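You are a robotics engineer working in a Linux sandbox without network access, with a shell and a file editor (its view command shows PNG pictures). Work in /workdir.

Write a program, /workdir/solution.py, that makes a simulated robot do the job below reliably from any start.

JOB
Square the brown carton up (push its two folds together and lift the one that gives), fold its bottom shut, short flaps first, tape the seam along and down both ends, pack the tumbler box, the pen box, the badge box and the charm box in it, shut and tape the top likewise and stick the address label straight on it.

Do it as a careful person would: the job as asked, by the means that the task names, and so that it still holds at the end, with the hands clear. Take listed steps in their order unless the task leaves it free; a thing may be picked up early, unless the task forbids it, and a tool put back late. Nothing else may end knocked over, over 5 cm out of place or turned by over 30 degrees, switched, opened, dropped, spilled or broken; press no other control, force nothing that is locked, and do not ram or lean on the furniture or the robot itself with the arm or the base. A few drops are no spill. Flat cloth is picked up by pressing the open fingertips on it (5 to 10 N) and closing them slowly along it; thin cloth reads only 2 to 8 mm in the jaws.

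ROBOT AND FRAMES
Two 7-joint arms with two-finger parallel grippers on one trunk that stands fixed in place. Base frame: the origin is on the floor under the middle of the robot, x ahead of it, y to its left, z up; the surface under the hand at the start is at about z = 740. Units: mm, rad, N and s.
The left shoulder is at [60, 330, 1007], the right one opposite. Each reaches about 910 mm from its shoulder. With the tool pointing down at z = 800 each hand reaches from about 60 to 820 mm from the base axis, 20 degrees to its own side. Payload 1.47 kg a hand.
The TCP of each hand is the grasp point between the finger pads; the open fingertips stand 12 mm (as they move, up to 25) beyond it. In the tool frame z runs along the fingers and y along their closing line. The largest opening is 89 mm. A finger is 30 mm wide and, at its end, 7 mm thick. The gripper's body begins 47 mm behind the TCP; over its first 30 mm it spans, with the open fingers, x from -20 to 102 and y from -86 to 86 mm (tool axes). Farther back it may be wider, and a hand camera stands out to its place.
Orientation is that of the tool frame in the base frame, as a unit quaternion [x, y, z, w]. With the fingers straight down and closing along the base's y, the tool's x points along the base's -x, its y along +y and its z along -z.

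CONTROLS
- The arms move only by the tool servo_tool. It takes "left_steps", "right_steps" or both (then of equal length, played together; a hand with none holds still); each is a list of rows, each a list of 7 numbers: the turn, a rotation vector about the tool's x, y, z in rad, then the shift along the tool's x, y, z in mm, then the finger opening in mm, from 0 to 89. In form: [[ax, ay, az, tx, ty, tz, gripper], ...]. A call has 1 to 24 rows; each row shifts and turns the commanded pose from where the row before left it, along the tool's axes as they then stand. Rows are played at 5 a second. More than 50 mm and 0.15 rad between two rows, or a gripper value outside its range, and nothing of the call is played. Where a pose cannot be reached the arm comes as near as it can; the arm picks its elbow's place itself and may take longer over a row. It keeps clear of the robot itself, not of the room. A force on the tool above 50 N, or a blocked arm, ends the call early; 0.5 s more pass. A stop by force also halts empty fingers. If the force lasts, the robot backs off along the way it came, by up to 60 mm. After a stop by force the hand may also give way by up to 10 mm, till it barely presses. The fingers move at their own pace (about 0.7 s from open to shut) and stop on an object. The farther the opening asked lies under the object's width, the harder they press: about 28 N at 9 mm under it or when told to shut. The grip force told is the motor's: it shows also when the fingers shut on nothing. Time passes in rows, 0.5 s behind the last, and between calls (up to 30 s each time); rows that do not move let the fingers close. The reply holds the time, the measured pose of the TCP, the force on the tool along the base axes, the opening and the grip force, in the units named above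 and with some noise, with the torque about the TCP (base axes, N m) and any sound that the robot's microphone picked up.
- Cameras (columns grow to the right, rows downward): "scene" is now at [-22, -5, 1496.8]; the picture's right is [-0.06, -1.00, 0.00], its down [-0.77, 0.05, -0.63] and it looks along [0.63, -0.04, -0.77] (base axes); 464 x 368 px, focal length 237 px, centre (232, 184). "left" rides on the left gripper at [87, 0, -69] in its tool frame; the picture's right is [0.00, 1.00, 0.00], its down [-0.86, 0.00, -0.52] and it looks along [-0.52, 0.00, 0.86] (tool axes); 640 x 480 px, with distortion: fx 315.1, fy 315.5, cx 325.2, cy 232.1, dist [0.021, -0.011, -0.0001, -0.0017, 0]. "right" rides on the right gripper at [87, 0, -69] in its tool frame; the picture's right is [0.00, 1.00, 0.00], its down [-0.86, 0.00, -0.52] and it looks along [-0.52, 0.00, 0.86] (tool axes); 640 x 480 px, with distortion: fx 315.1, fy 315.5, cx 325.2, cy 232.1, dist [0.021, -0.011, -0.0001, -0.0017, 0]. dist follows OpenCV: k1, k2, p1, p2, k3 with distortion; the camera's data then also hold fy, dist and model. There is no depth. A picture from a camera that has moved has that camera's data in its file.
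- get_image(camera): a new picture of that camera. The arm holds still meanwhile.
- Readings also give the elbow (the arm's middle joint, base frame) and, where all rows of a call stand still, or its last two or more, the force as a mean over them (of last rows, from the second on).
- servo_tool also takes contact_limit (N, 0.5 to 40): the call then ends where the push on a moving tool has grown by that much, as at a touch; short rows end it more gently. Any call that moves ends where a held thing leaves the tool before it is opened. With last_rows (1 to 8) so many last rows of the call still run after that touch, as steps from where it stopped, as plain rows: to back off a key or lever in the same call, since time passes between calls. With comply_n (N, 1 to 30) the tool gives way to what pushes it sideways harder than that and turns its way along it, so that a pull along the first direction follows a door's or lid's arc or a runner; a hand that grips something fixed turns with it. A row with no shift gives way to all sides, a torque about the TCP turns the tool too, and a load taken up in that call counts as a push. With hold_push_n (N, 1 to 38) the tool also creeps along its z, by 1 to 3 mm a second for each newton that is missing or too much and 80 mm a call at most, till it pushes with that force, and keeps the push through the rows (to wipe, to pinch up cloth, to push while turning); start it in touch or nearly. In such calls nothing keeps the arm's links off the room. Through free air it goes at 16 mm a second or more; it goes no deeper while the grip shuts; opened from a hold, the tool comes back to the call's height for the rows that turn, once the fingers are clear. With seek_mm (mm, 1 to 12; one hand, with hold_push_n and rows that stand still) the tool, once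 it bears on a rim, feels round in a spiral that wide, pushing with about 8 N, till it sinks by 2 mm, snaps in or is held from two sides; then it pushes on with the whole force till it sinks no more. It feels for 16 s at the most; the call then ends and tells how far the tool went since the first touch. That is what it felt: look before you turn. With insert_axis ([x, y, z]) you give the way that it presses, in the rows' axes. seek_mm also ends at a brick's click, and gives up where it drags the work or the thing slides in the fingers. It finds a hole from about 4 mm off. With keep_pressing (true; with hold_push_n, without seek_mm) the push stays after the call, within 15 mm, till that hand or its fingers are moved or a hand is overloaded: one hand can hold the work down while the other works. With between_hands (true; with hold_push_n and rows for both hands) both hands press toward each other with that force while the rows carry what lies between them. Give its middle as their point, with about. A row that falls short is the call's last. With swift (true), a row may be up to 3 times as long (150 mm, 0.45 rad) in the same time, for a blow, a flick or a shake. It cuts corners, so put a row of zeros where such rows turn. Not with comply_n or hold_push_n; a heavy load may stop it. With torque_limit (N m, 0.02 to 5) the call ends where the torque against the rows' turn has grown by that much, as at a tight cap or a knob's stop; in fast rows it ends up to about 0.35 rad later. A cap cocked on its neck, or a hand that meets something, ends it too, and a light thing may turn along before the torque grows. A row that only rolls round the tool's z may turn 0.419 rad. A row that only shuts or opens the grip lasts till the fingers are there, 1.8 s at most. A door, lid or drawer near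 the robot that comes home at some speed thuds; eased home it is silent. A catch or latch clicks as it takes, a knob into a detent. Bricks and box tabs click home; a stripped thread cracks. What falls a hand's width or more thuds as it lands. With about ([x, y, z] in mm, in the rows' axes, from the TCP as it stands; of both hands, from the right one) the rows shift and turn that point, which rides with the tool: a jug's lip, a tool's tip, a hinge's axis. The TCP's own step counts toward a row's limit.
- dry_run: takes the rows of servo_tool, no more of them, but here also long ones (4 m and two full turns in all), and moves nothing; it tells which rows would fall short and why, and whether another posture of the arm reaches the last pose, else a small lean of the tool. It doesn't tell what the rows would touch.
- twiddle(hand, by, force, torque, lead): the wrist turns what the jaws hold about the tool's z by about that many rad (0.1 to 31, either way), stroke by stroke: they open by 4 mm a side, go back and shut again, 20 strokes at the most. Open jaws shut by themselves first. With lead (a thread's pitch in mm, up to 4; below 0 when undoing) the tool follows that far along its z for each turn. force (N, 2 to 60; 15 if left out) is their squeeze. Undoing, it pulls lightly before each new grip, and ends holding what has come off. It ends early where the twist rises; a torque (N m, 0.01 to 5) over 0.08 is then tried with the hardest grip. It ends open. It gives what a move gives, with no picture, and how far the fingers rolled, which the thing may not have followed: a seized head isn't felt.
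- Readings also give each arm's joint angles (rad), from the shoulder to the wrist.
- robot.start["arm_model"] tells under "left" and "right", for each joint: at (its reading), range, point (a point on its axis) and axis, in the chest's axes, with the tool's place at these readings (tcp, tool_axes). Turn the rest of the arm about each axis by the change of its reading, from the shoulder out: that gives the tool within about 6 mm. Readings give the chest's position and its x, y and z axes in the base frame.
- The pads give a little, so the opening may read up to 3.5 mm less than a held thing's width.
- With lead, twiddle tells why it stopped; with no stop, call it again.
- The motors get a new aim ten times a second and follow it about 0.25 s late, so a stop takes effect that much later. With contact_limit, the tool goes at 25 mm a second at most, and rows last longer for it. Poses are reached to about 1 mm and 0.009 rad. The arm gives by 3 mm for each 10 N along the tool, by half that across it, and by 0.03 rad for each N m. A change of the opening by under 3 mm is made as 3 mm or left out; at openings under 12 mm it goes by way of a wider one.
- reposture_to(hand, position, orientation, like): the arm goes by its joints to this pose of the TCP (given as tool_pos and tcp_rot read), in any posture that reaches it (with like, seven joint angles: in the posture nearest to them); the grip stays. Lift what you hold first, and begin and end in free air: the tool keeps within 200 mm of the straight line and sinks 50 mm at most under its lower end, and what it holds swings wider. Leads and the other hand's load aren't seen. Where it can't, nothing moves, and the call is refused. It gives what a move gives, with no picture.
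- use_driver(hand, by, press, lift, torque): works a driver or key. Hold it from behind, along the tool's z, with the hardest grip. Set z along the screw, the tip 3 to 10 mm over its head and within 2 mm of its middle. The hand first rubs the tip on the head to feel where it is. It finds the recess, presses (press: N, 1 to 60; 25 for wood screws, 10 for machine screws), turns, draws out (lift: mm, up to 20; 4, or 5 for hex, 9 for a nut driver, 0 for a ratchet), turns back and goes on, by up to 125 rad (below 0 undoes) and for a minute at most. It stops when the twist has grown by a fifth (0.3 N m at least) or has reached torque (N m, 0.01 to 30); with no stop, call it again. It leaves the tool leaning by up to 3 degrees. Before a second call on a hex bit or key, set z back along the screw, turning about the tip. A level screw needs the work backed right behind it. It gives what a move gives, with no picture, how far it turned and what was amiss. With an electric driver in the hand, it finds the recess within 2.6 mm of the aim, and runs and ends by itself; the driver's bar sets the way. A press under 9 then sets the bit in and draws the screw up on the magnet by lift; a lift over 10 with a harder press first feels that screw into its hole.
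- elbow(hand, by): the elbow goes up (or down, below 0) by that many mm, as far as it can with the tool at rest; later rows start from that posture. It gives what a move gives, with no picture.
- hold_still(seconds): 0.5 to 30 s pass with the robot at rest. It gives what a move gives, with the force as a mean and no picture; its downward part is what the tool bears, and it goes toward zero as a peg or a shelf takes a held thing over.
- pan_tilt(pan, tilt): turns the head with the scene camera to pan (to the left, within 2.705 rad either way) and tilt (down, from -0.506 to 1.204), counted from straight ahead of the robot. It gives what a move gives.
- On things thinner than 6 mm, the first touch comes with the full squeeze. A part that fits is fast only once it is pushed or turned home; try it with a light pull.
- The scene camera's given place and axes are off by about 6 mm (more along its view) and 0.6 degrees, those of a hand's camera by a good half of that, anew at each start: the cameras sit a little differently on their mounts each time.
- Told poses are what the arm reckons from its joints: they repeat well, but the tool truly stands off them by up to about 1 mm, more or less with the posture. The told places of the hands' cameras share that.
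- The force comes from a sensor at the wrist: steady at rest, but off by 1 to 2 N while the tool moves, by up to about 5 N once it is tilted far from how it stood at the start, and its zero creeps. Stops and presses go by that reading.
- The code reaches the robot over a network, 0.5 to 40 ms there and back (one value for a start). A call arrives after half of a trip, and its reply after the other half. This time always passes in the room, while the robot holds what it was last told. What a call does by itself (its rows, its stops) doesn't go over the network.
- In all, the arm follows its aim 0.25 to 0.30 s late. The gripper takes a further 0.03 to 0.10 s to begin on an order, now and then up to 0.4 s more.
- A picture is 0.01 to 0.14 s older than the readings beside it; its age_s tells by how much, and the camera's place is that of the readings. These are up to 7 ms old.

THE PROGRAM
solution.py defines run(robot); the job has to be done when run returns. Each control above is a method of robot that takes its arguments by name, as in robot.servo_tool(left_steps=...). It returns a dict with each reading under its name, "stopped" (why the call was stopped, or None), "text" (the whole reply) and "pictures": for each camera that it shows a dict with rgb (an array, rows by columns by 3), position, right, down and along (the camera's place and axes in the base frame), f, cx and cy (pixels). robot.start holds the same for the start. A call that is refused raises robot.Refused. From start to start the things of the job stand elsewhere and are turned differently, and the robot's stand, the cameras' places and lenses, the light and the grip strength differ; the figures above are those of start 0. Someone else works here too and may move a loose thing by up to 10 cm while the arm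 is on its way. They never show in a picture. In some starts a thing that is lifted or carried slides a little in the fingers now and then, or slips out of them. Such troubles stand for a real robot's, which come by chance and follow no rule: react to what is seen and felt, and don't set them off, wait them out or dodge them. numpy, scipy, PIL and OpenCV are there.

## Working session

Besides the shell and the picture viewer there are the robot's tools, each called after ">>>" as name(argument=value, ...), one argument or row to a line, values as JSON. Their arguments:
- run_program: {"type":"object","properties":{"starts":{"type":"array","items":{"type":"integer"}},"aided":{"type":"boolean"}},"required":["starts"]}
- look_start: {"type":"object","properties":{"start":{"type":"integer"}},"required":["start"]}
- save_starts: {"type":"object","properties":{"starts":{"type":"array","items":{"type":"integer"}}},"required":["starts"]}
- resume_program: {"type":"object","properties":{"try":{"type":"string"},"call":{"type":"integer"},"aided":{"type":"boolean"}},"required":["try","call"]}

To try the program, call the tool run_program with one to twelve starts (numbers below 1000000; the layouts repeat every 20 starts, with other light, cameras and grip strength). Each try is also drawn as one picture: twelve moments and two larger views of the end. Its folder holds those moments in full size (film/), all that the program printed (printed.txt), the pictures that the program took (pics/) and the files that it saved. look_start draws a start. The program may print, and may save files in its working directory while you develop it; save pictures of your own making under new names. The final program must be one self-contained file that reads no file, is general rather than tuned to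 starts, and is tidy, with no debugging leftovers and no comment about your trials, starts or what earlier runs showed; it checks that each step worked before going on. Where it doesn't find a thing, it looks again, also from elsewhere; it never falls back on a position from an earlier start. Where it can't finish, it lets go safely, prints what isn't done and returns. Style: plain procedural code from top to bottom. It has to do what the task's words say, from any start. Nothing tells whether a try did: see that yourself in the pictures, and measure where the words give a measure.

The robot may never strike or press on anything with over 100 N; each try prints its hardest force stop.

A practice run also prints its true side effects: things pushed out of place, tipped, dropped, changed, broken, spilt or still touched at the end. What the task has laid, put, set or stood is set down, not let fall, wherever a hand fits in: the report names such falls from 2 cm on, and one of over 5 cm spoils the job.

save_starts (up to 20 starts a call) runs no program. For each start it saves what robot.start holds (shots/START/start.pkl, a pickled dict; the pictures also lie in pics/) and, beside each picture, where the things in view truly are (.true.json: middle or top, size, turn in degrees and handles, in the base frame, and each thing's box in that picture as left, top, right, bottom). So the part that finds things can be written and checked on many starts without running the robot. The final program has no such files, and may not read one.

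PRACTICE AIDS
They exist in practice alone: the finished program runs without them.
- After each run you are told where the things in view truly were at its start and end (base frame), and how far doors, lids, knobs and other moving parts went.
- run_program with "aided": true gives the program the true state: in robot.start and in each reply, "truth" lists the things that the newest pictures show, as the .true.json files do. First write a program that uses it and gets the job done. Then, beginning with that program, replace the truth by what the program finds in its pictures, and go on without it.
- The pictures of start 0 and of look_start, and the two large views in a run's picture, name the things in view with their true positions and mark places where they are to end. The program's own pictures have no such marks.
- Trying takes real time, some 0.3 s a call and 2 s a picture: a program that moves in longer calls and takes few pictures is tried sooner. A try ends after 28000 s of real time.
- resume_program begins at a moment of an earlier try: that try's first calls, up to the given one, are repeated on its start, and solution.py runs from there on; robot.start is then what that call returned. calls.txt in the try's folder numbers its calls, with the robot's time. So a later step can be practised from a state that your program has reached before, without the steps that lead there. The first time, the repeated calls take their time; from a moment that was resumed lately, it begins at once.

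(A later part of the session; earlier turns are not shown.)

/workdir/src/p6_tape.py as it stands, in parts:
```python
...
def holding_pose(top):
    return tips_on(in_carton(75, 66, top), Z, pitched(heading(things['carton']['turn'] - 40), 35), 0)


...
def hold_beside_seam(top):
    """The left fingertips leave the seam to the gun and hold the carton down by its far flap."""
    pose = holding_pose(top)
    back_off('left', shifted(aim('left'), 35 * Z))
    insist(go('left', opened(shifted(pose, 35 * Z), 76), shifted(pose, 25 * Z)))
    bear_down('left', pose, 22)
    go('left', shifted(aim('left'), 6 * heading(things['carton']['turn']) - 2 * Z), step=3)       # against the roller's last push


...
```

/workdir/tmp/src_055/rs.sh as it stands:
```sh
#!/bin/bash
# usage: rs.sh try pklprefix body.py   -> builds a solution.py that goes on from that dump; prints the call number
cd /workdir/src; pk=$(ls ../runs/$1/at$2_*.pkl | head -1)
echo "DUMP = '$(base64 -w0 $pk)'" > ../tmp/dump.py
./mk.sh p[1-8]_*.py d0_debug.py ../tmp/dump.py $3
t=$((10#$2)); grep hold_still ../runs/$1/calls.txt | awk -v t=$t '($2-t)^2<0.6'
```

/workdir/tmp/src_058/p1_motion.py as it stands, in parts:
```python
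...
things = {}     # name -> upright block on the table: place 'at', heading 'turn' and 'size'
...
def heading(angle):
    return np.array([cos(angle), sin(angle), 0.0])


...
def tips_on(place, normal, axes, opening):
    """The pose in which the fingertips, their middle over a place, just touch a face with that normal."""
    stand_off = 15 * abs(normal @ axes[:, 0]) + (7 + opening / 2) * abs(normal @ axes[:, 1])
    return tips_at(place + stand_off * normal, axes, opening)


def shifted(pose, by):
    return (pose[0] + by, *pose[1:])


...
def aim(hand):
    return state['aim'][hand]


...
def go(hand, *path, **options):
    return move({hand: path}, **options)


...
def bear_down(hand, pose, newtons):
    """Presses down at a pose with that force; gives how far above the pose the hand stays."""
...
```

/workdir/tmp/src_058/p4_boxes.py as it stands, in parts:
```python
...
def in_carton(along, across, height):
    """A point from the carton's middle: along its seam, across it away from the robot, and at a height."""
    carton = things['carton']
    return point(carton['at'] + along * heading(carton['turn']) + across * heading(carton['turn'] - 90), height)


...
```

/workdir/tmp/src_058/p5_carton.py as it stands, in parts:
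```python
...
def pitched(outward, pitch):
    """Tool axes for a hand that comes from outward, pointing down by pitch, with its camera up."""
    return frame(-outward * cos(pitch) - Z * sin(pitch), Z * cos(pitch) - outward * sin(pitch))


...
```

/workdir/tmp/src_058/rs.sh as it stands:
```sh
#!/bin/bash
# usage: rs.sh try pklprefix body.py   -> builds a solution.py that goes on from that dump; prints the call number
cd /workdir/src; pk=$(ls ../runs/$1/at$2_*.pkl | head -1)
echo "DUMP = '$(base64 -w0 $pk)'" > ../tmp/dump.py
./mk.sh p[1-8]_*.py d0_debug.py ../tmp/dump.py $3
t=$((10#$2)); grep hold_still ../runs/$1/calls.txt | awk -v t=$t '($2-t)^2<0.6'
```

```bash
cd /workdir/src; cat p2_vision.py p7_label.py d0_debug.py; cat ../dev/b9.py ../dev/gl.py
```

```text
# ---------------------------------------------------------------- pictures

# Hue, hue tolerance and least and most saturation, after white balance.
COLOURS = {'carton': (32, 9, 0.27, 0.57), 'tape': (30, 9, 0.6, 0.9), 'gun': (217, 14, 0.3, 1),
           'tumbler box': (179, 14, 0.3, 1), 'pen box': (334, 20, 0.16, 0.7), 'badge box': (50, 8, 0.42, 1),
           'charm box': (267, 18, 0.2, 1)}
CAMERA_AT = np.array([87, 0, -69])


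def white_of(camera, rgb):
    """The colour of the table, the brightest large thing in view; its tint is that of most of the camera's pictures."""
    pixels = rgb.reshape(-1, 3).astype(float)
    weakest = pixels.min(1)
    low, high = np.percentile(weakest, [75, 95])
    white = np.median(pixels[(weakest >= low) & (weakest <= high)], 0)
    state['tints'][camera].append(unit(white))
    return np.median(state['tints'][camera], 0) * np.linalg.norm(white)


def picture(camera):
    shot = state['robot'].get_image(camera=camera)['pictures'][camera]
    lens = np.array([[shot['f'], 0, shot['cx']], [0, shot.get('fy', shot['f']), shot['cy']], [0, 0, 1]])
    rgb = cv2.undistort(shot['rgb'], lens, np.array(shot.get('dist', np.zeros(5)), float))
    rgb = cv2.GaussianBlur((rgb / white_of(camera, shot['rgb'])).astype(np.float32), (0, 0), 0.7)
    hue, saturation, value = cv2.split(cv2.cvtColor(rgb, cv2.COLOR_RGB2HSV))
    error = measured(camera)[1] @ state['camera_error'][camera] if camera in HANDS else 0
    return {'place': np.array(shot['position'], float) - error, 'hue': hue, 'saturation': saturation, 'value': value,
            'matrix': lens @ np.array([shot['right'], shot['down'], shot['along']], float)}


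def project(view, points):
    image = (np.asarray(points, float) - view['place']) @ view['matrix'].T
    return image[..., :2] / np.maximum(image[..., 2:], 20)


def back_project(view, pixel, height):
    ray = np.linalg.solve(view['matrix'], [*pixel, 1])
    return view['place'] + ray * (height - view['place'][2]) / ray[2]


def sample(view, image, points):
    """The values of an image where these points show in it; 0 outside."""
    pixels = project(view, points).astype(np.float32).reshape(-1, np.shape(points)[-2], 2)
    return cv2.remap(image.astype(np.float32), pixels, None, cv2.INTER_LINEAR).reshape(np.shape(points)[:-1])


def coloured(view, name):
    hue, tolerance, least, most = COLOURS[name]
    return ((abs(wrap(view['hue'] - hue)) < tolerance) & (view['saturation'] > least) & (view['saturation'] < most)
            & (view['value'] > 0.14))


def plain(view):
    return (view['saturation'] < 0.13) & (view['value'] > 0.42)


def evidence_of(view, name):
    """1 where a pixel has the thing's colour, -1 where it shows the background, 0 where it tells nothing."""
    lettering = np.ones((view['value'].shape[1] // 100 | 1,) * 2, np.uint8)
    if name == 'label block':
        dark = ((view['value'] < 0.48) & (view['saturation'] < 0.35)).astype(np.uint8)
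        for hand in HANDS:
            skin = swept([measured(hand)])
            skin = skin[(skin - view['place']) @ view['matrix'][2] > 40]
            dark[silhouette(view, [(skin, 1)] if len(skin) else [], 0, 0) > 0] = 0
        return (dark + cv2.morphologyEx(dark, cv2.MORPH_OPEN, lettering)) / np.float32(2) - (view['value'] > 0.48)
    if name == 'label':
        member, background = plain(view), coloured(view, 'carton') | coloured(view, 'tape')
    else:
        member = cv2.morphologyEx(coloured(view, name).astype(np.uint8), cv2.MORPH_CLOSE, lettering) > 0
        background = plain(view) | coloured(view, 'carton')
    return member.astype(np.float32) - (background & ~member)


def cuboid(size, middle=(0, 0), foot=0):
    return np.array([[middle[0] + i * size[0] / 2, middle[1] + j * size[1] / 2, foot + k * size[2]]
                     for i in (-1, 1) for j in (-1, 1) for k in (0, 1)])


def silhouette(view, shape, at, turn):
    """A shape is a list of convex parts, each (corners, shade); shade 0 hides what was drawn before."""
    canvas = np.zeros(view['value'].shape, np.uint8)
    axes = np.array([heading(turn), heading(turn + 90), Z])
    for corners, shade in shape:
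        pixels = np.clip(project(view, at + corners @ axes), -3000, 3000)
        cv2.fillConvexPoly(canvas, cv2.convexHull((16 * pixels).round().astype(np.int32)), shade, shift=4)
    return canvas


def fit(view, evidence, shape, at, turn, first=16, last=0.5):
    """Slides and turns a shape till it covers the most evidence; gives that sum, the place and the heading."""
    lever = np.linalg.norm(np.vstack([corners for corners, _ in shape])[:, :2], axis=1).max()
    moves = [(i, j, k) for i in (0, -1, 1) for j in (0, -1, 1) for k in (0, -1, 1)]
    step = first
    while True:
        tries = [(at + step * (i * heading(turn) + j * heading(turn + 90)), turn + np.degrees(k * step / lever))
                 for i, j, k in moves]
        masks = [silhouette(view, shape, *placing) for placing in tries]
        sums = [cv2.mean(evidence, mask)[0] * cv2.countNonZero(mask) for mask in masks]
        best = int(np.argmax(sums))
        at, turn = tries[best]
        if best == 0 and step <= last:
            return sums[0], at, turn
        step /= 1 if best else 2


def match(view, name, shapes, at, turns):
    """The best fit among shapes and headings near a place. Its 'seen' is the share of it that shows as it should."""
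    evidence = evidence_of(view, name)
    soft = cv2.GaussianBlur(evidence, (0, 0), evidence.shape[1] / 450)
    rough = [(*fit(view, soft, shape, at, turn, last=4), index) for index, shape in enumerate(shapes) for turn in turns]
    tipped_odds = 0.88 if name in BOXES else 1
    _, at, turn, index = max(rough, key=lambda result: result[0] * (tipped_odds if result[3] else 1))
    total, at, turn = fit(view, soft, shapes[index], at, turn, first=4)
    inside = evidence[silhouette(view, shapes[index], at, turn) > 0]
    pixels = project(view, at + shapes[index][0][0] @ [heading(turn), heading(turn + 90), Z])
    whole = ((pixels > -8) & (pixels < np.array(evidence.shape[::-1]) + 8)).all()
    return {'at': at, 'turn': turn, 'shape': index, 'sum': total, 'whole': whole, 'seen': inside.mean() if inside.size else 0}


def blobs(view, name, height):
    """Where patches of a thing's colour lie on the work table, the largest first."""
    _, _, stats, middles = cv2.connectedComponentsWithStats((evidence_of(view, name) > 0.5).astype(np.uint8))
    order = [i for i in 1 + np.argsort(-stats[1:, cv2.CC_STAT_AREA]) if stats[i, cv2.CC_STAT_AREA] >= 8]
    places = [point(back_project(view, middles[i], TABLE + height), TABLE) for i in order]
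    return [place for place in places if on_table(place)]


def on_table(place, margin=0):
    near, left = state['table']
    return near + margin < place[0] < near + 680 - margin and left - 1250 + margin < place[1] < left - margin


def find_table(view):
    """The x of the work table's near edge and the y of its left edge."""
    xs, ys = np.arange(120, 800, 4.0), np.arange(-300, 700, 4.0)
    grid = np.stack([*np.meshgrid(xs, ys, indexing='ij'), np.full((len(xs), len(ys)), TABLE)], -1)
    top = cv2.morphologyEx((sample(view, plain(view), grid) > 0.5).astype(np.uint8), cv2.MORPH_OPEN, np.ones((3, 3)))
    _, labels, stats, _ = cv2.connectedComponentsWithStats(top)
    top = labels == 1 + np.argmax(stats[1:, cv2.CC_STAT_AREA])
    near = np.percentile([xs[column.argmax()] for column in top[:, (ys > -150) & (ys < 280)].T if column.any()], 30)
    left = np.median([ys[::-1][row.argmax()] for row in top[(xs > near + 20) & (xs < near + 300), ::-1] if row.any()])
    return near, left


# ---------------------------------------------------------------- the label

PINCHING_POSTURE = np.array([0.8, 0.6, -0.2, 2.3, -2.4, 1.3, 1.5])       # the wrist above the level hand


def pinch_pose(tips, pointing, pitch, camera_side, opening):
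    """The jaws one above the other, with the fingers pointing that way and down by pitch."""
    axes = frame(heading(pointing) * cos(pitch) - Z * sin(pitch), heading(pointing + 90 * camera_side))
    return tips - 25 * axes[:, 2], axes, opening


def laying_pose(camera_side, height, pitch, back=0, opening=0):
    return pinch_pose(in_carton(42 + back, 41, UPRIGHT + height), things['carton']['turn'] - 180, pitch, camera_side, opening)


def take_label():
    """Pinches the end of the label that stands out over its block; gives the side on which the camera then is."""
    for _ in range(4):
        find('label block')
        stand = things['label block']
        pointing = wrap(stand['turn'], 180)
        end = stand['at'] + 90 * Z - 42 * heading(pointing)
        paths = {side: [pinch_pose(end - back * heading(pointing), pointing, 0, side, 24) for back in (50, 0)] for side in (-1, 1)}
        sides = [side for side in paths if clearance(paths[side], others('label block')) > 10 and reachable('left', paths[side])]
        if not sides:
            break
        ready, pinch = paths[sides[0]]
        make_way('left', ready)
        take_posture('left', ready, PINCHING_POSTURE)
        if travel('left', ready, pinch) or go('left', pinch, step=10, contact_limit=6):
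            back_off('left', shifted(aim('left'), -30 * heading(pointing)))
            continue
        set_jaws('left', 0)
        go('left', opened(shifted(pinch, 50 * Z), 0), step=5)
        state['load']['left'] = np.array([[x, y, 125] for x in (-38, 38) for y in (-50, 50)])
        return sides[0]
    raise RuntimeError('the label could not be taken')


def label_on_carton():
    """Where the label lies on the carton, seen from above, or None."""
    view = look('right', in_carton(0, 0, UPRIGHT), 280)
    top_face, label = ([(cuboid((*size, 0), foot=UPRIGHT - TABLE), 1)] for size in ((LENGTH - 4, WIDTH - 4), LABEL))
    view['value'] *= silhouette(view, top_face, things['carton']['at'], things['carton']['turn'])      # the table is white too
    found = match(view, 'label', [label], in_carton(0, 41, TABLE), [things['carton']['turn']])
    return found if found['seen'] > 0.3 and gaps(found['at'][None] + Z, [things['carton']])[0] < 0 else None


def lay_label(side):
    """Lowers the label till its free end lies on the carton, and draws the jaws off its other end."""
    make_way('left', laying_pose(side, 100, 38))
    insist(travel('left', laying_pose(side, 100, 38), laying_pose(side, 16, 38), laying_pose(side, 16, 42, 50)))
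    insist(go('left', laying_pose(side, 16, 38), step=8))
    go('left', laying_pose(side, 17, 42, 0, 10))
    go('left', laying_pose(side, 17, 42, 50, 10), step=5)
    state['load']['left'] = ()
    back_off('left', shifted(aim('left'), 80 * Z))


def rub_label(label):
    """Presses it on all over, from its middle outward."""
    lengthwise = heading(things['carton']['turn'] + wrap(label['turn'] - things['carton']['turn'], 180))
    poses = [tips_on(point(label['at'] + along * lengthwise, UPRIGHT), Z, pitched(lengthwise, 65), opening)
             for opening in (14, 50) for along in (0, -24, -48, 24, 48)]
    make_way('left', *poses)
    insist(travel('left', shifted(poses[0], 15 * Z), *poses))
    for pose in poses:
        insist(go('left', shifted(pose, 15 * Z)))
        bear_down('left', shifted(pose, -3 * Z), 9)
        back_off('left', shifted(pose, 15 * Z))
    back_off('left', shifted(aim('left'), 80 * Z))


def stick_label():
    for _ in range(3):
        lay_label(take_label())
        label = label_on_carton()
        if label:
            rub_label(label)
            label = label_on_carton()
            if not label or abs(wrap(label['turn'] - things['carton']['turn'], 90)) > 6:
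                raise RuntimeError('the label does not lie straight on the carton')
            return
    raise RuntimeError('the label did not stay on the carton')


# ---------------------------------------------------------------- development only
import json, time, sys, traceback
np.set_printoptions(precision=1, suppress=True, linewidth=200)
LOG = open('log.txt', 'w')
TRUE = {}
def log(*a):
    print('%.0f' % state['readings'].get('clock', 0), *a, file=LOG, flush=True)
def save(camera, name):
    c = state['robot'].get_image(camera=camera)['pictures'][camera]
    cv2.imwrite(name + '.png', c['rgb'][..., ::-1])
    json.dump({k: (v.tolist() if hasattr(v, 'tolist') else v) for k, v in c.items() if k != 'rgb'}, open(name + '.json', 'w'))
_move, _change_posture, _spot, _picture = move, change_posture, spot, picture
def caller():
    f = sys._getframe(2); names = []
    while f and len(names) < 2:
        if f.f_code.co_name not in ('go', 'move', '<lambda>', 'both', 'wrapped', '<listcomp>'): names.append(f.f_code.co_name)
        f = f.f_back
    return '<'.join(names)
def move(paths, *a, **k):
    if len(a) > 2: log('RESUMED', state['readings']['stopped'][:70], *[force(h) for h in paths])
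    r = _move(paths, *a, **k)
    log(caller(), *['%s %s F%s w%.1f' % (h[0], measured(h)[0].round().astype(int), force(h), reading(h, 'width')) + (' g%.0f' % reading(h, 'finger_force') if 'gun' not in things and h == 'right' else '') for h in paths], *(['| l %s F%s T%s' % (measured('left')[0], force('left'), (reading('left', 'torque') * 10))] if 'roller at' in state and 'left' not in paths else []), state['readings'].get('text', '').partition('heard')[2].strip().split('\n')[0][:40], ('STOP ' + r[:110]) if r else '')
    if r and 'short' in r: log('   joints', [reading(h, 'joint angles').round(2).tolist() for h in paths], [p[-1][0] for p in paths.values()], state['readings']['text'].split('head pan')[-1][20:250].strip())
    return r
def change_posture(hand, path, tried):
    q = reading(hand, 'joint angles'); r = _change_posture(hand, path, tried); log('POSTURE', hand, q, reading(hand, 'joint angles'), r or ''); return r
COUNT = [0]
def picture(camera):
    robot = state['robot']
    class Spy:
        def get_image(self, camera):
            r = robot.get_image(camera=camera); c = r['pictures'][camera]; COUNT[0] += 1; name = 'v%02d' % COUNT[0]
            cv2.imwrite(name + '.png', c['rgb'][..., ::-1])
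            json.dump(dict({k: (v.tolist() if hasattr(v, 'tolist') else v) for k, v in c.items() if k != 'rgb'}, camera=camera), open(name + '.json', 'w'))
            TRUE.clear(); TRUE.update({t['name'].replace('brown carton ', ''): t for t in r.get('truth', [])})
            return r
    state['robot'] = Spy()
    try: return _picture(camera)
    finally: state['robot'] = robot
def spot(view, name):
    f = _spot(view, name); t = TRUE.get({'gun': 'blue tape gun'}.get(name, name)); s = ''
    if t and 'centre' in t: s = 'true %s %s' % (t['centre'], t['yaw'])
    if name == 'carton' and 'left wall' in TRUE and 'right wall' in TRUE and 'brown carton' in TRUE:
        s = 'true %s %s ' % ((np.array(TRUE['left wall']['centre']) + TRUE['right wall']['centre']) / 2, TRUE['brown carton']['yaw'] + 180) + ' '.join('%s=%.0f' % (''.join(w[0] if w != 'back' else 'k' for w in n.split()), t['now']) for n, t in sorted(TRUE.items()) if 'now' in t)
    log('SPOT v%02d' % COUNT[0], name, f and '%s %.1f form %d %s' % (f['at'][:2], f['turn'], f['form'], 'clear' if f['clear'] else 'UNCLEAR'), s)
    return f
def traced(f):
    def wrapped(*a, **k):
        log('==', f.__name__, *[x for x in a if isinstance(x, (str, int, float, tuple)) and len(str(x)) < 40])
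        try: r = f(*a, **k)
        except Exception as e: log('RAISED', f.__name__, repr(e)[:200], '' if isinstance(e, RuntimeError) else traceback.format_exc()); raise
        if isinstance(r, (bool, np.bool_, float)): log('   ->', f.__name__, r if isinstance(r, (bool, np.bool_)) else round(r, 1))
        if f.__name__ in KEEP: dump(f.__name__)
        return r
    return wrapped
KEEP = ('survey', 'choose_work_place', 'square_up', 'stand_carton', 'fold_flaps', 'tape_seam', 'flip_carton', 'pack_boxes', 'pack', 'stick_label')
def dump(name):
    wait(0.5)
    d = {k: v for k, v in state.items() if k not in ('robot', 'readings', 'sounds', 'work room', 'fixtures')}
    import pickle; pickle.dump((d, things, state['fixtures']), open('at%04.0f_%s.pkl' % (state['readings']['clock'], name), 'wb'))
for n in KEEP + ('plan_drag', 'raise_fold', 'turn_carton', 'true_up_camera', 'fold_short_flaps', 'fold_long_flaps', 'bridge_flaps', 'take_gun', 'turn_gun_round', 'tip_gun_over', 'touch_right_end', 'allow_for_slide', 'centre_carton', 'run_tape', 'poise_gun', 'lay_gun_down', 'flip_gun', 'slide', 'keep_gun_at_home', 'hold_beside_seam', 'roll', 'lift_gun', 'move_aside', 'lay_flat', 'make_room_for', 'carry', 'seize', 'lower', 'bear_down', 'inside', 'tape_share', 'is_taped', 'lay_label', 'rub_label', 'push_to_near_wall', 'take_label', 'let_go'):
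    globals()[n] = traced(globals()[n])

def restore(robot, data):
    import pickle, base64
    d, t, f = pickle.loads(base64.b64decode(data))
    state.update(d); state.update(robot=robot, readings=dict(robot.start), sounds=[], fixtures=f); things.update(t)
    state['work room'] = np.zeros((1, 3))
_match = match
def match(view, name, *a):
    f = _match(view, name, *a)
    if name == 'label': log('LABEL v%02d' % COUNT[0], f, TRUE.get('address label'))
    return f
_set_elbow = set_elbow
def set_elbow(hand, height):
    e = reading(hand, 'elbow'); _set_elbow(hand, height); log('ELBOW', hand, e, reading(hand, 'elbow'), reading(hand, 'joint angles').round(2).tolist())
_swing_like = swing_like
def swing_like(hand, pose, posture):
    q = reading(hand, 'joint angles'); r = _swing_like(hand, pose, posture); log('SWING', hand, q, reading(hand, 'joint angles'), r); return r

def snap(tag, *cameras):
    for camera in cameras:
        r = state['robot'].get_image(camera=camera); cv2.imwrite('s%04.0f_%s_%s.png' % (state['readings']['clock'], tag, camera), r['pictures'][camera]['rgb'][..., ::-1])
        for t in r.get('truth', []):
            if 'label' in t['name']: log('TRUTH', tag, {k: v for k, v in t.items() if k not in ('box',)})
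def snapped(f, *cameras):
    def wrapped(*a, **k):
        r = f(*a, **k); snap('label', *cameras); return r
    return wrapped
for n in ('take_label', 'lay_label'):
    globals()[n] = snapped(globals()[n], 'left', 'scene')
_can_follow = can_follow
def can_follow(hand, path):
    e = ease(hand, reading(hand, 'joint angles')[None], [aim(hand), *path])[0]
    t = state['robot'].dry_run(**{hand + '_steps': rows_of([aim(hand), *path])[:24]})['text']; ok = e > 0.03 and 'fall short' not in t
    if not ok: log('CANNOT', hand, 'ease %.2f' % e, reading(hand, 'joint angles').round(2).tolist(), len(path), t[:220].replace('\n', ' | '))
    return ok

def run(robot):
    begin(robot); restore(robot, DUMP); state['aim'] = {h: (None, None, 0) for h in HANDS}; state['aim'] = {h: measured(h) for h in HANDS}
    top = INVERTED
    bridge_flaps(top); things['carton']['size'][2] = top - TABLE
    take_gun(); poise_gun(top)
    try: run_tape(top)
    except RuntimeError as e: print(e)
    save('scene', 'end')
    lift_gun(top); lay_gun_down(); back_off('left', shifted(aim('left'), 100 * Z)); print(is_taped(top))
import sys,re
for d in sys.argv[1:]:
    print('===',d); out=[]; last=None
    for l in open('/workdir/runs/%s/log.txt'%d):
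        if 'SPOT' in l and ' gun ' in l:
            m=re.search(r'(v\d+) gun (.*?) ?true \[(.*)\] (\S+)',l)
            last=('%s %s | T %s %s'%(m[1],re.sub(r'\s+',' ',m[2]),m[3].replace('.0',''),m[4]) if m else l.strip()[:60])
        elif re.search(r'DROP|RAISED (tip|turn_gun|slide|flip)|== (tip_gun|turn_gun|flip_gun|slide|lay_gun|let_go)',l):
            if last: print('     ',last); last=None
            print(l.strip()[:110])
```

```bash
cd /workdir/runs; ls -d 059*; grep -n "" 059*/log.txt | sed -n '/hold_beside/,$p' | cut -c1-190 | head -70; cd ..; python3 dev/gl.py 058_start128 | head -40
```

```text
059_start124
67:323 == hold_beside_seam 928.5
68:325 RESUMED stopped in row 3 (left hand): the held thing left the tool; the comman [ 0.2 -0.7  2.3]
69:326 back_off<hold_beside_seam l [ 462 -154  974] F[ 0.5 -0.7  1.9] w76.3  
70:326 back_off<hold_beside_seam l [ 462 -154  974] F[ 0.5 -0.7  1.9] w76.3  
71:328 hold_beside_seam<run_tape l [ 527 -110  980] F[ 0.4 -0.1  1.4] w0.0  
72:328 == bear_down left 22
73:330 bear_down<hold_beside_seam l [ 527 -110  955] F[0.2 0.  1.9] w0.0  
74:330 bear_down<hold_beside_seam l [ 527 -110  955] F[-1.   2.8 12. ] w0.0  
75:331 bear_down<hold_beside_seam l [ 528 -110  954] F[-3.9  5.9 20.3] w0.0  
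76:331    -> bear_down -0.7
77:332 hold_beside_seam<run_tape l [ 527 -109  954] F[ 2.5 -4.3 20.5] w0.0  
78:332 == roll 2.0395798082353034
79:334 roll<run_tape r [ 491 -212 1131] F[-0.4 -0.5 10. ] w22.0 g22 | l [ 526.7 -109.1  954.3] F[ 4.6 -7.4 19.1] T[-1.7 -0.5 -0.1] : rip 
80:337 roll<run_tape r [ 468 -171 1129] F[-1.1 -0.5  8.4] w22.0 g22 | l [ 526.4 -108.6  954.3] F[ 3.4 -5.7 19.5] T[-1.7 -0.3  0. ] : rip 
81:339 roll<run_tape r [ 445 -129 1124] F[-1.2  0.4  7.9] w22.0 g22 | l [ 526.1 -108.4  954.5] F[ 3.  -5.4 19.5] T[-1.5 -0.3  0. ] : rip 
82:341 roll<run_tape r [ 423  -89 1116] F[-1.5  0.   6.3] w22.0 g22 | l [ 525.9 -107.9  954.5] F[ 2.1 -3.7 20.3] T[-1.2  0.   0. ] : rip 
83:343 roll<run_tape r [ 401  -49 1104] F[-1.  -0.1  6.9] w22.0 g22 | l [ 526.  -107.5  954.5] F[ 1.6 -2.2 21.1] T[-0.4  0.  -0.2] : rip 
84:343    -> roll -1.2
85:343 == allow_for_slide -1.2410731728819282
86:343    -> allow_for_slide -1.2
87:348 round_corner<run_tape r [ 369    9 1058] F[-1.   0.7 -3.5] w22.0 g22 | l [ 526.1 -107.8  954.4] F[ 1.7 -3.3 20.6] T[-0.7 -0.1  0.3]  
88:353 run_tape<run r [346  52 992] F[-1.2  0.8 -3.6] w22.0 g22 | l [ 526.1 -107.8  954.4] F[ 1.6 -3.3 20.7] T[-0.8  0.  -0.2]  
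89:353 == roll -2
90:354 roll<run_tape r [352  38 993] F[-2.   2.3 -3.4] w22.0 g22 | l [ 526.2 -108.1  954.4] F[ 2.5 -4.4 20.3] T[-0.9 -0.2 -0.3]  
91:354 roll<run_tape r [353  37 993] F[-3.5  4.9 -3.1] w22.0 g22 | l [ 527.  -108.6  954.3] F[ 4.4 -5.9 19.6] T[-1.3 -0.2 -0.1] : rip 
92:355 roll<run_tape r [354  34 992] F[-3.4  4.6 -3.6] w22.0 g22 | l [ 527.4 -108.4  954.3] F[ 4.7 -5.8 19.7] T[-1.4 -0.4  0.1]  
93:356 roll<run_tape r [355  32 992] F[-4.   5.  -3.6] w22.0 g22 | l [ 527.4 -108.3  954.3] F[ 5.  -6.2 19.6] T[-1.3 -0.6  0.1]  
94:357 roll<run_tape r [356  30 993] F[-4.2  5.  -3.5] w22.0 g22 | l [ 527.8 -108.1  954.3] F[ 5.5 -6.2 19.5] T[-1.4 -0.8  0.2]  
95:358 roll<run_tape r [358  28 979] F[-4.8  5.5 -3. ] w22.0 g22 | l [ 528.2 -108.   954.5] F[ 5.7 -6.3 19.5] T[-1.4 -0.8  0.2] : rip 
96:359 roll<run_tape r [359  25 979] F[-4.4  5.2 -3.1] w22.0 g22 | l [ 528.5 -107.7  954.5] F[ 5.9 -5.5 19.6] T[-1.4 -0.7  0.1]  
97:359 roll<run_tape r [360  23 979] F[-5.1  5.3 -3.3] w22.0 g22 | l [ 528.9 -107.6  954.6] F[ 6.3 -5.8 19.5] T[-1.1 -1.   0.2]  
98:359 RAISED roll RuntimeError('the gun or the carton has shifted') 
99:359 RAISED run_tape RuntimeError('the gun or the carton has shifted') 
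100:359 == lift_gun 928.5
101:360 back_off<lift_gun r [355  32 978] F[-1.3  1.  -3.8] w22.0 g22  
102:362 back_off<lift_gun r [ 376   -5 1107] F[-1.2  1.2 -3.7] w22.0 g22  
103:366 lift_gun<run r [ 583 -376 1192] F[-1.4  0.7 -3.7] w22.0 g22 : snap 
104:366 == lay_gun_down
105:370 SWING right [ 1.4 -1.1 -0.9  2.1 -1.4  1.  -0. ] [-0.7 -0.4  0.   2.5  0.9  0.6  1.8] True
106:372 travel<lay_gun_down r [ 532 -672 1001] F[-1.3  0.7 -2.8] w22.0 g22  
107:374 lay_gun_down<run r [ 535 -672  833] F[-1.2  1.  -3.5] w22.0 g22  
108:374 == lower right
109:377 lower<lay_gun_down r [ 535 -671  785] F[-1.   0.7 -3.5] w22.0 g22  
110:380 lower<lay_gun_down r [ 535 -671  772] F[-1.6  0.8 -1.5] w22.0 g22  STOP stopped in row 12 (right hand): the force on the tool changed by as much as was asked; the commanded pose now 
111:380    -> lower -0.2
112:381 set_jaws<release r [ 535 -671  772] F[-0.8  0.8  1.1] w55.6 g0  
113:382 back_off<lay_gun_down r [ 521 -673  786] F[-1.3  1.   0.3] w55.6  
114:383 back_off<lay_gun_down r [ 522 -672  949] F[-1.1  0.7  0.2] w55.6  
115:385 back_off<run l [ 528 -106 1056] F[0.1 0.1 1.4] w0.0  
116:385 == is_taped 928.5
117:389 travel<park l [ 330  460 1020] F[ 0.1 -0.5  0.7] w0.0  
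118:390 change_posture<change_posture r [ 522 -673 1026] F[-0.9  0.7 -0.4] w55.6  
119:394 change_posture<change_posture r [ 453 -240 1140] F[-0.9  0.5  0.3] w88.7  
120:394 POSTURE right [-0.7  0.2 -0.1  2.1  1.1  0.7  1.4] [ 0.6 -0.6 -0.3  2.2 -0.2  1.1  0.2] 
121:394 SPOT v03 carton [ 533.7 -232.6] 132.4 form 0 clear true [ 537. -234.  876.] 132.0 kbf=90 kw=90 fbf=90 ftf=1 lbf=90 ltf=-0 lw=90 rbf=90 rw=90
122:394 == tape_share
123:394    -> tape_share 1.0
124:397 travel<look r [ 605 -474  966] F[-0.9  0.4  0.4] w88.7  
125:397 == tape_share
126:397    -> tape_share 0.9
127:400 travel<look l [451   8 967] F[ 0.2 -0.2  2.1] w88.4  
128:400 == tape_share
129:400    -> tape_share 0.9
130:400    -> is_taped True
=== 058_start128
      283 SPOT v14 gun [ 526.1 -493.9] 11.3 form 0 clear
330 == lay_gun_down
      v18 [ 683.2 -672.8] 151.4 form 2 clear | T 608, -632, 789 152.0
348 == tip_gun_over
348 == slide gun 8
      v19 [ 637.6 -576.2] 139.4 form 0 clear | T 640, -580, 769 138.0
359 == turn_gun_round
      v21 [ 557.3 -574.9] 1.1 form 0 clear | T 557, -572, 769 0.0
410 == lay_gun_down
      454 SPOT v25 gun [ 533.7 -499.1] 11.4 form 0 clear
521 == lay_gun_down
      570 SPOT v29 gun [ 535.3 -499.5] 13.2 form 0 clear
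587 == lay_gun_down
      v33 [ 472.9 -556.7] 74.9 form 1 clear | T 479, -559, 767 74.0
609 == turn_gun_round
      v35 [ 556.9 -569.2] 1.0 form 1 clear | T 557, -572, 767 0.0
638 == turn_gun_round
651 == flip_gun -1
      v38 [ 679.8 -336.4] 76.4 form 1 clear | T 685, -338, 767 76.0
673 == turn_gun_round
686 == flip_gun -1
      v41 [ 798.2 -366.5] 303.9 form 1 clear | T 795, -367, 767 -57.0
708 == turn_gun_round
708 == slide gun 10
708 RAISED slide RuntimeError('the gun cannot be reached or has no free place')
708 RAISED turn_gun_round RuntimeError('the gun cannot be reached or has no free place')
      736 SPOT v43 gun [ 800.7 -363.9] 302.8 form 1 clear
736 == turn_gun_round
736 == slide gun 10
736 RAISED slide RuntimeError('the gun cannot be reached or has no free place')
736 RAISED turn_gun_round RuntimeError('the gun cannot be reached or has no free place')
736 == let_go
```

```bash
cd /workdir/src; python3 - <<'E'
import re
s=open('p6_tape.py').read()
s=s.replace("""    return tips_on(in_carton(75, 66, top), Z, pitched(heading(things['carton']['turn'] - 40), 35), 0)
""","""    \"\"\"The fingertips stand apart; on a single point the carton would swivel under the roller's last push.\"\"\"
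    return tips_on(in_carton(68, 65, top), Z, pitched(heading(things['carton']['turn'] - 40), 35), 30)
""")
s=s.replace("""    go('left', shifted(aim('left'), 6 * heading(things['carton']['turn']) - 2 * Z), step=3)       # against the roller's last push
""","")
s=s.replace("    bear_down('left', pose, 22)\n","    bear_down('left', pose, 24)\n")
open('p6_tape.py','w').write(s)
E
./rs.sh 058_start124 0237 ../dev/b9.py
```

```text
undefined Spy line 1982
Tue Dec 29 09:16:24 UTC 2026
104 236.9 s hold_still
```

>>> resume_program(
  try="058_start124",
  call=104,
  aided=true,
)

```text
start 124: the program ran to its end; ended at 398 s after 94 calls; force stops 0; side effects: none; picture: runs/060_start124/film.png
truly, at the start (base frame, mm): brown carton middle [556.0, -238.0, 742.0], turned -100.0 degrees; tumbler box middle [509.0, 186.0, 768.0], turned 118.0 degrees; brown carton inside top [512.0, -230.0, 828.0], turned -100.0 degrees; pen box middle [490.0, -43.0, 752.0], turned -174.0 degrees; badge box middle [646.0, 131.0, 755.0], turned -60.0 degrees; charm box middle [632.0, 43.0, 752.0], turned -25.0 degrees; address label middle [750.0, 25.0, 830.0], turned -90.0 degrees; brown carton left bottom flap middle [474.0, -188.0, 749.0], turned to 0.0 degrees (shut 90.0, open 0.0); brown carton front bottom flap middle [463.0, -221.0, 742.0], turned to 0.0 degrees (shut 90.0, open 0.0); brown carton back bottom flap middle [433.0, -389.0, 752.0], turned to 0.0 degrees (shut 90.0, open 0.0); brown carton left wall middle [562.0, -204.0, 749.0], turned to 2.0 degrees (shut 90.0, open 0.0); brown carton back wall middle [525.0, -405.0, 752.0], turned to 178.0 degrees (shut 90.0, open 0.0); brown carton left top flap middle [651.0, -220.0, 749.0], turned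 to 0.0 degrees (shut 90.0, open 0.0); brown carton front top flap middle [648.0, -255.0, 742.0], turned to 0.0 degrees (shut 90.0, open 0.0); brown carton back top flap middle [618.0, -422.0, 752.0], turned to 0.0 degrees (shut 90.0, open 0.0)
truly, at the end (base frame, mm): brown carton middle [433.0, -278.0, 876.0], turned -61.0 degrees; tumbler box middle [509.0, 186.0, 768.0], turned 118.0 degrees; brown carton inside top [508.0, -236.0, 921.0], turned -61.0 degrees; pen box middle [490.0, -43.0, 752.0], turned -174.0 degrees; badge box middle [646.0, 131.0, 755.0], turned -60.0 degrees; charm box middle [632.0, 43.0, 752.0], turned -25.0 degrees; address label middle [750.0, 25.0, 830.0], turned -90.0 degrees; brown carton right wall middle [568.0, -343.0, 876.0], turned to 89.7 degrees (shut 90.0, open 0.0); brown carton left wall middle [449.0, -130.0, 876.0], turned to 89.7 degrees (shut 90.0, open 0.0); brown carton right bottom flap middle [547.0, -305.0, 923.0], turned to 90.0 degrees (shut 90.0, open 0.0); brown carton left bottom flap middle [470.0, -168.0, 923.0], turned to 90.0 degrees (shut 90.0, open 0.0); brown carton right top flap middle [568.0, -343.0, 787.0], turned to 0.1 degrees (shut 90.0, open 0.0); brown carton left top flap middle [449.0, -130.0, 787.0], turned to -0.0 degrees (shut 90.0, open 0.0); brown carton front bottom flap middle [470.0, -257.0, 927.0], turned to 90.2 degrees (shut 90.0, open 0.0); blue tape gun middle [578.0, -645.0, 769.0], turned 10.0 degrees; brown carton back bottom flap middle [547.0, -215.0, 927.0], turned to 90.3 degrees (shut 90.0, open 0.0)
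truly, parts that move: brown carton left bottom flap turns from 90 (shut) to 0 (open) degrees: 0 at the start, 0 to 90 on the way, 90 at the end; brown carton front bottom flap turns from 90 (shut) to 0 (open) degrees: 0 at the start, 0 to 90.3 on the way, 90.2 at the end; brown carton back bottom flap turns from 90 (shut) to 0 (open) degrees: 0 at the start, 0 to 90.3 on the way, 90.3 at the end; brown carton left wall turns from 90 (shut) to 0 (open) degrees: 2 at the start, 2 to 89.9 on the way, 89.7 at the end; brown carton back wall turns from 90 (shut) to 0 (open) degrees: 178 at the start, 90.1 to 178 on the way, 90.3 at the end; brown carton left top flap turns from 90 (shut) to 0 (open) degrees: 0 at the start, 0 to 0 on the way, -0 at the end; brown carton front top flap turns from 90 (shut) to 0 (open) degrees: 0 at the start, 0 to 1.1 on the way, 0.8 at the end; brown carton back top flap turns from 90 (shut) to 0 (open) degrees: 0 at the start, 0 to 1 on the way, 1 at the end
True
```

```bash
cd /workdir/runs; grep -n "" 060*/log.txt | sed -n '/hold_beside/,/lay_gun_down/p' | cut -c1-170 | head -70; grep -n tape_share -A0 060*/log.txt | grep -- '->'
```

```text
65:321 == hold_beside_seam 928.5
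66:322 RESUMED stopped in row 3 (left hand): the held thing left the tool; the comman [ 0.5 -0.6  2. ]
67:323 back_off<hold_beside_seam l [ 462 -159  973] F[ 0.1 -0.7  2.2] w75.6  
68:323 back_off<hold_beside_seam l [ 462 -159  973] F[ 0.1 -0.7  2.2] w75.6  
69:326 hold_beside_seam<run_tape l [ 530 -116  979] F[ 0.3 -0.3  1.4] w29.5  
70:326 == bear_down left 24
71:327 bear_down<hold_beside_seam l [ 530 -117  955] F[-0.1 -0.4  3.4] w29.5  
72:328 bear_down<hold_beside_seam l [ 530 -117  955] F[-1.7  2.3 12.2] w30.1  
73:328 bear_down<hold_beside_seam l [ 530 -117  955] F[-2.3  4.9 22.5] w30.8  
74:328    -> bear_down -0.1
75:328 == roll 1.3489982624307761
76:331 roll<run_tape r [ 491 -211 1131] F[-0.7 -0.1  7.3] w22.0 g22 | l [ 530.5 -116.8  954.5] F[-2.2  4.7 22.5] T[ 1.2  2.5 -2. ] : rip 
77:333 roll<run_tape r [ 467 -170 1129] F[-0.9 -0.3  6.3] w22.0 g22 | l [ 530.5 -116.8  954.5] F[-2.2  4.6 22.6] T[ 1.2  2.4 -1.9] : rip 
78:335 roll<run_tape r [ 445 -129 1124] F[-0.8  0.2  7.8] w22.0 g22 | l [ 530.5 -116.8  954.5] F[-2.4  4.5 22.4] T[ 1.1  2.4 -1.7] : rip 
79:337 roll<run_tape r [ 423  -89 1115] F[-0.5 -0.1  7.1] w22.0 g22 | l [ 530.5 -116.9  954.5] F[-2.2  4.7 22.6] T[ 1.2  2.5 -1.7] : rip 
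80:339 roll<run_tape r [ 401  -49 1104] F[-1.3  0.   6.9] w22.0 g22 | l [ 530.5 -116.9  954.5] F[-2.1  4.4 22.4] T[ 1.   2.6 -2.1] : rip 
81:339    -> roll -0.3
82:339 == allow_for_slide -0.2530238035080745
83:339    -> allow_for_slide -0.3
84:344 round_corner<run_tape r [ 369   10 1058] F[-1.2  0.9 -3.6] w22.0 g22 | l [ 530.6 -117.   954.5] F[-2.2  4.7 22.8] T[ 1.3  2.6 -1.7]  
85:349 run_tape<run r [346  52 993] F[-1.6  1.1 -3.4] w22.0 g22 | l [ 530.6 -117.   954.5] F[-2.3  4.6 22.6] T[ 1.1  2.6 -1.7]  
86:349 == roll -2
87:350 roll<run_tape r [352  39 993] F[-1.6  0.9 -3.2] w22.0 g22 | l [ 530.6 -117.   954.5] F[-2.4  4.6 22.5] T[ 1.1  2.7 -1.7]  
88:351 roll<run_tape r [353  37 994] F[-3.2  4.  -3.5] w22.0 g22 | l [ 530.7 -117.1  954.5] F[-2.1  4.3 22.4] T[ 1.1  2.7 -1.4] : rip 
89:352 roll<run_tape r [353  35 994] F[-4.6  6.5 -2.8] w22.0 g22 | l [ 531.3 -118.   954.8] F[-0.7  1.3 21.7] T[ 0.7  2.  -0.4]  
90:352 roll<run_tape r [354  34 995] F[-4.9  7.3 -2.3] w22.0 g22 | l [ 531.4 -118.4  954.8] F[ 0.1 -0.1 21.5] T[0.3 1.7 0.3]  
91:353 roll<run_tape r [354  33 995] F[-5.6  8.2 -2.5] w22.0 g21 | l [ 531.2 -118.7  954.7] F[ 0.4 -0.8 21.4] T[0.2 1.6 1. ]  
92:354 roll<run_tape r [355  33 981] F[-5.6  8.9 -2.7] w22.3 g22 | l [ 531.2 -119.   954.7] F[ 0.7 -1.3 21.3] T[-0.1  1.6  0.8] : rip 
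93:355 roll<run_tape r [355  33 967] F[-5.7  9.  -2.6] w22.3 g22 | l [ 531.2 -119.1  954.7] F[ 0.9 -1.5 21.2] T[-0.2  1.6  0.9]  
94:357 roll<run_tape r [355  33 953] F[-5.7  8.7 -2.7] w22.3 g22 | l [ 531.2 -119.1  954.7] F[ 0.9 -1.6 21.3] T[-0.1  1.7  0.8] : rip 
95:357    -> roll 12.9
96:357 == lift_gun 928.5
97:358 back_off<lift_gun r [352  42 952] F[-1.4  1.2 -3.4] w22.0 g22  
98:359 back_off<lift_gun r [ 370    6 1109] F[-1.1  0.8 -4.2] w22.0 g21 : snap 
99:362 lift_gun<run r [ 583 -376 1193] F[-1.4  0.5 -3.8] w22.0 g22  
100:362 == lay_gun_down
119:390    -> tape_share 1.0
122:394    -> tape_share 1.0
125:398    -> tape_share 1.0
```

```bash
cd /workdir/runs; cat 058_start128/printed.txt; grep -v "bear_down" 058_start128/log.txt | sed -n '/== tape_seam/,$p' | cut -c1-150 | awk '$1>=285 && $1<=335' | head -40; echo; grep -v "bear_down" 058_start128/log.txt | awk '($1>=455 && $1<=522)' | cut -c1-130 | head -50
```

```text
A stroke of tape was broken off: the gun or the carton has shifted.
A stroke of tape was broken off: no tape comes off the roll.
A stroke of tape was broken off: a move was stopped: stopped in row 8 (right hand): the held thing left the tool; the commanded pose is now the measured one.
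The tape gun is not back in its place: the gun cannot be reached or has no free place.
Stopped: the gun cannot be reached or has no free place. Not done: taping the bottom, turning the carton over, packing the boxes, folding the top, taping the top, sticking the label on.
288 SWING right [ 0.2 -0.5 -0.5  2.4 -0.3  0.8  0.3] [-0.7 -0.4  0.   2.5  0.9  0.6  1.8] True
289 travel<take_gun r [ 472 -522  912] F[ 0.2 -1.4 -0.2] w55.5  
291 take_gun<tape_seam r [ 472 -521  828] F[ 0.6 -1.3  0.1] w55.5  
294 take_gun<tape_seam r [ 485 -518  773] F[-0.6 -1.6  0.2] w55.5  
295 set_jaws<take_gun r [ 485 -518  773] F[ 0.3 -0.3  0.2] w22.0  
297 take_gun<tape_seam r [ 485 -518  823] F[ 0.3 -1.5 -4.5] w22.0  
297 == poise_gun 928.5
300 poise_gun<tape_seam r [ 454 -566 1021] F[ 0.5 -1.2 -4.6] w22.0 g28  
301 SWING right [-0.6 -0.4 -0.   2.5  0.9  0.6  1.8] [-0.3 -0.3 -0.2  2.   0.5  1.1  1.7] True
306 poise_gun<tape_seam r [ 595 -362 1184] F[ 0.6 -2.8  0.9] w0.0 g23  
309 ELBOW right [ 136.  -356.8 1294. ] [ 321.  -247.1 1124. ] [0.48, 1.24, -2.05, 1.74, 2.52, 2.63, -0.46]
310 == run_tape 928.5
310 == touch_right_end 928.5
312 touch_right_end<run_tape r [ 675 -503 1060] F[ 0.7 -2.2  0.9] w0.0 g24  
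317 touch_right_end<run_tape r [ 674 -503  962] F[ 0.5 -2.5  0.9] w0.0 g23  
320 touch_right_end<run_tape r [ 654 -466  962] F[ 0.5 -2.6  0.7] w0.0 g23  
323    -> touch_right_end 15.3
323 == allow_for_slide 15.309879146784473
323    -> allow_for_slide 15.3
323 == roll 10.309879146784473
324 roll<run_tape r [ 650 -460  962] F[ 0.3 -2.7  0.9] w0.0 g23  
324 roll<run_tape r [ 646 -454  963] F[ 0.8 -2.5  0.5] w0.0 g23  
324 RAISED roll RuntimeError('the gun or the carton has shifted') 
324 RAISED run_tape RuntimeError('the gun or the carton has shifted') 
324 == lift_gun 928.5
325 back_off<lift_gun r [ 650 -465  962] F[ 0.5 -2.6  0.7] w0.0 g23  
327 back_off<lift_gun r [ 651 -465 1056] F[ 0.8 -2.6  0.4] w0.0 g23  
330 lift_gun<tape_seam r [ 594 -362 1186] F[ 0.6 -2.   0. ] w0.0 g22  
330 == lay_gun_down
332 set_jaws<release r [ 594 -361 1186] F[ 0.9 -1.7 -0.1] w56.0 g0  
333 back_off<lay_gun_down r [ 578 -363 1198] F[ 0.9 -1.8 -0.2] w56.0  
334 back_off<lay_gun_down r [ 578 -363 1198] F[ 0.9 -1.7 -0.2] w56.0  
335 RESUMED stopped in row 6 (left hand): the held thing left the tool; the comman [ 0.7 -0.4 -0.2]

460 SWING right [-0.3 -0.4 -0.   2.4 -0.   0.7  0. ] [-0.7 -0.4  0.   2.5  0.9  0.6  1.8] True
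461 travel<take_gun r [ 479 -527  912] F[ 0.5 -1.6 -0.4] w55.5  
462 take_gun<tape_seam r [ 479 -527  827] F[ 0.7 -1.3 -0.4] w55.5  
466 take_gun<tape_seam r [ 492 -524  772] F[-0.2 -1.7 -0.5] w55.5  
467 set_jaws<take_gun r [ 492 -523  772] F[ 0.8 -1.4 -0.7] w22.0  
469 take_gun<tape_seam r [ 492 -524  822] F[ 0.4 -1.3 -4.9] w22.0  
469 == poise_gun 928.5
471 poise_gun<tape_seam r [ 453 -566 1020] F[ 0.3 -1.5 -4.6] w22.0 g28  
475 SWING right [-0.7 -0.4  0.   2.5  0.9  0.6  1.8] [ 1.5 -0.9 -1.5  1.5  0.2  1.3 -0.3] True
476 poise_gun<tape_seam r [ 594 -359 1187] F[ 0.1 -2.7 -4.1] w22.0 g28  
478 ELBOW right [  85.  -543.  1213.9] [ 139.9 -609.  1072. ] [1.69, -1.43, -1.08, 1.75, -0.56, 1.14, 0.33]
479 == run_tape 928.5
479 == touch_right_end 928.5
482 touch_right_end<run_tape r [ 671 -503 1063] F[ 0.4 -2.8 -3.6] w22.0 g28  
486 touch_right_end<run_tape r [ 670 -503  965] F[ 0.1 -2.6 -3.8] w22.0 g28  
489 touch_right_end<run_tape r [ 657 -482  965] F[ 0.7 -3.2 -3.8] w22.0 g28 : rip STOP stopped in row 11 (right hand): the force o
491    -> touch_right_end -1.3
491 == allow_for_slide -1.258838679411613
491    -> allow_for_slide -1.3
491 == roll -6.258838679411613
493 roll<run_tape r [ 659 -480  967] F[ 3.3 -9.6 -3.2] w22.0 g27  
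494 roll<run_tape r [ 659 -480  968] F[  4.  -11.   -2.7] w22.0 g28  
495 roll<run_tape r [ 659 -478  981] F[ 4.5 -9.7 -4.8] w22.5 g28  
496 roll<run_tape r [ 659 -478  981] F[  4.7 -10.7  -4.8] w22.5 g28  
497 roll<run_tape r [ 658 -478  995] F[  4.7 -11.1  -4.7] w22.5 g28  
498 roll<run_tape r [ 658 -478 1006] F[  5.1 -12.   -4.7] w22.5 g28  
498    -> roll -2.4
500 round_corner<run_tape r [ 651 -464 1040] F[  4.5 -10.1  -4.7] w22.5 g28  
501 round_corner<run_tape r [ 650 -460 1046] F[ 2.1 -4.7 -1.8] w22.0 g28  
502 round_corner<run_tape r [ 650 -458 1050] F[ 0.5 -2.5 -3.7] w22.0 g28  
506 run_tape<tape_seam r [ 610 -386 1114] F[ 0.2 -2.2 -3.8] w22.0 g28  
506 == roll -2
507 roll<run_tape r [ 610 -387 1108] F[ 0.5 -3.   4.8] w22.0 g28  
509 roll<run_tape r [ 594 -357 1114] F[ 0.6 -2.4  4. ] w22.0 g28  
510 roll<run_tape r [ 594 -357 1114] F[ 0.8 -2.5  5.6] w22.0 g28  
512 roll<run_tape r [ 578 -328 1118] F[ 1.  -2.7  6. ] w22.0 g28  
513 roll<run_tape r [ 561 -297 1123] F[ 0.9 -3.   5.3] w22.0 g28 : snap 
515 roll<run_tape r [ 544 -266 1126] F[ 0.9 -3.2  6.7] w22.0 g28  
517 roll<run_tape r [ 527 -235 1129] F[ 0.8 -3.1  5.8] w22.0 g28  
517    -> roll 0.8
517 == allow_for_slide 0.7602016788169161
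517    -> allow_for_slide 0.8
517 RAISED run_tape RuntimeError('no tape comes off the roll') 
517 == lift_gun 928.5
518 back_off<lift_gun r [ 528 -235 1147] F[ 0.4 -1.9 -4.6] w22.0 g28  
519 back_off<lift_gun r [ 528 -236 1166] F[ 0.4 -1.9 -4.5] w22.0 g28  
521 lift_gun<tape_seam r [ 597 -360 1190] F[ 0.2 -1.8 -4.6] w22.0 g28  
521 == lay_gun_down
```

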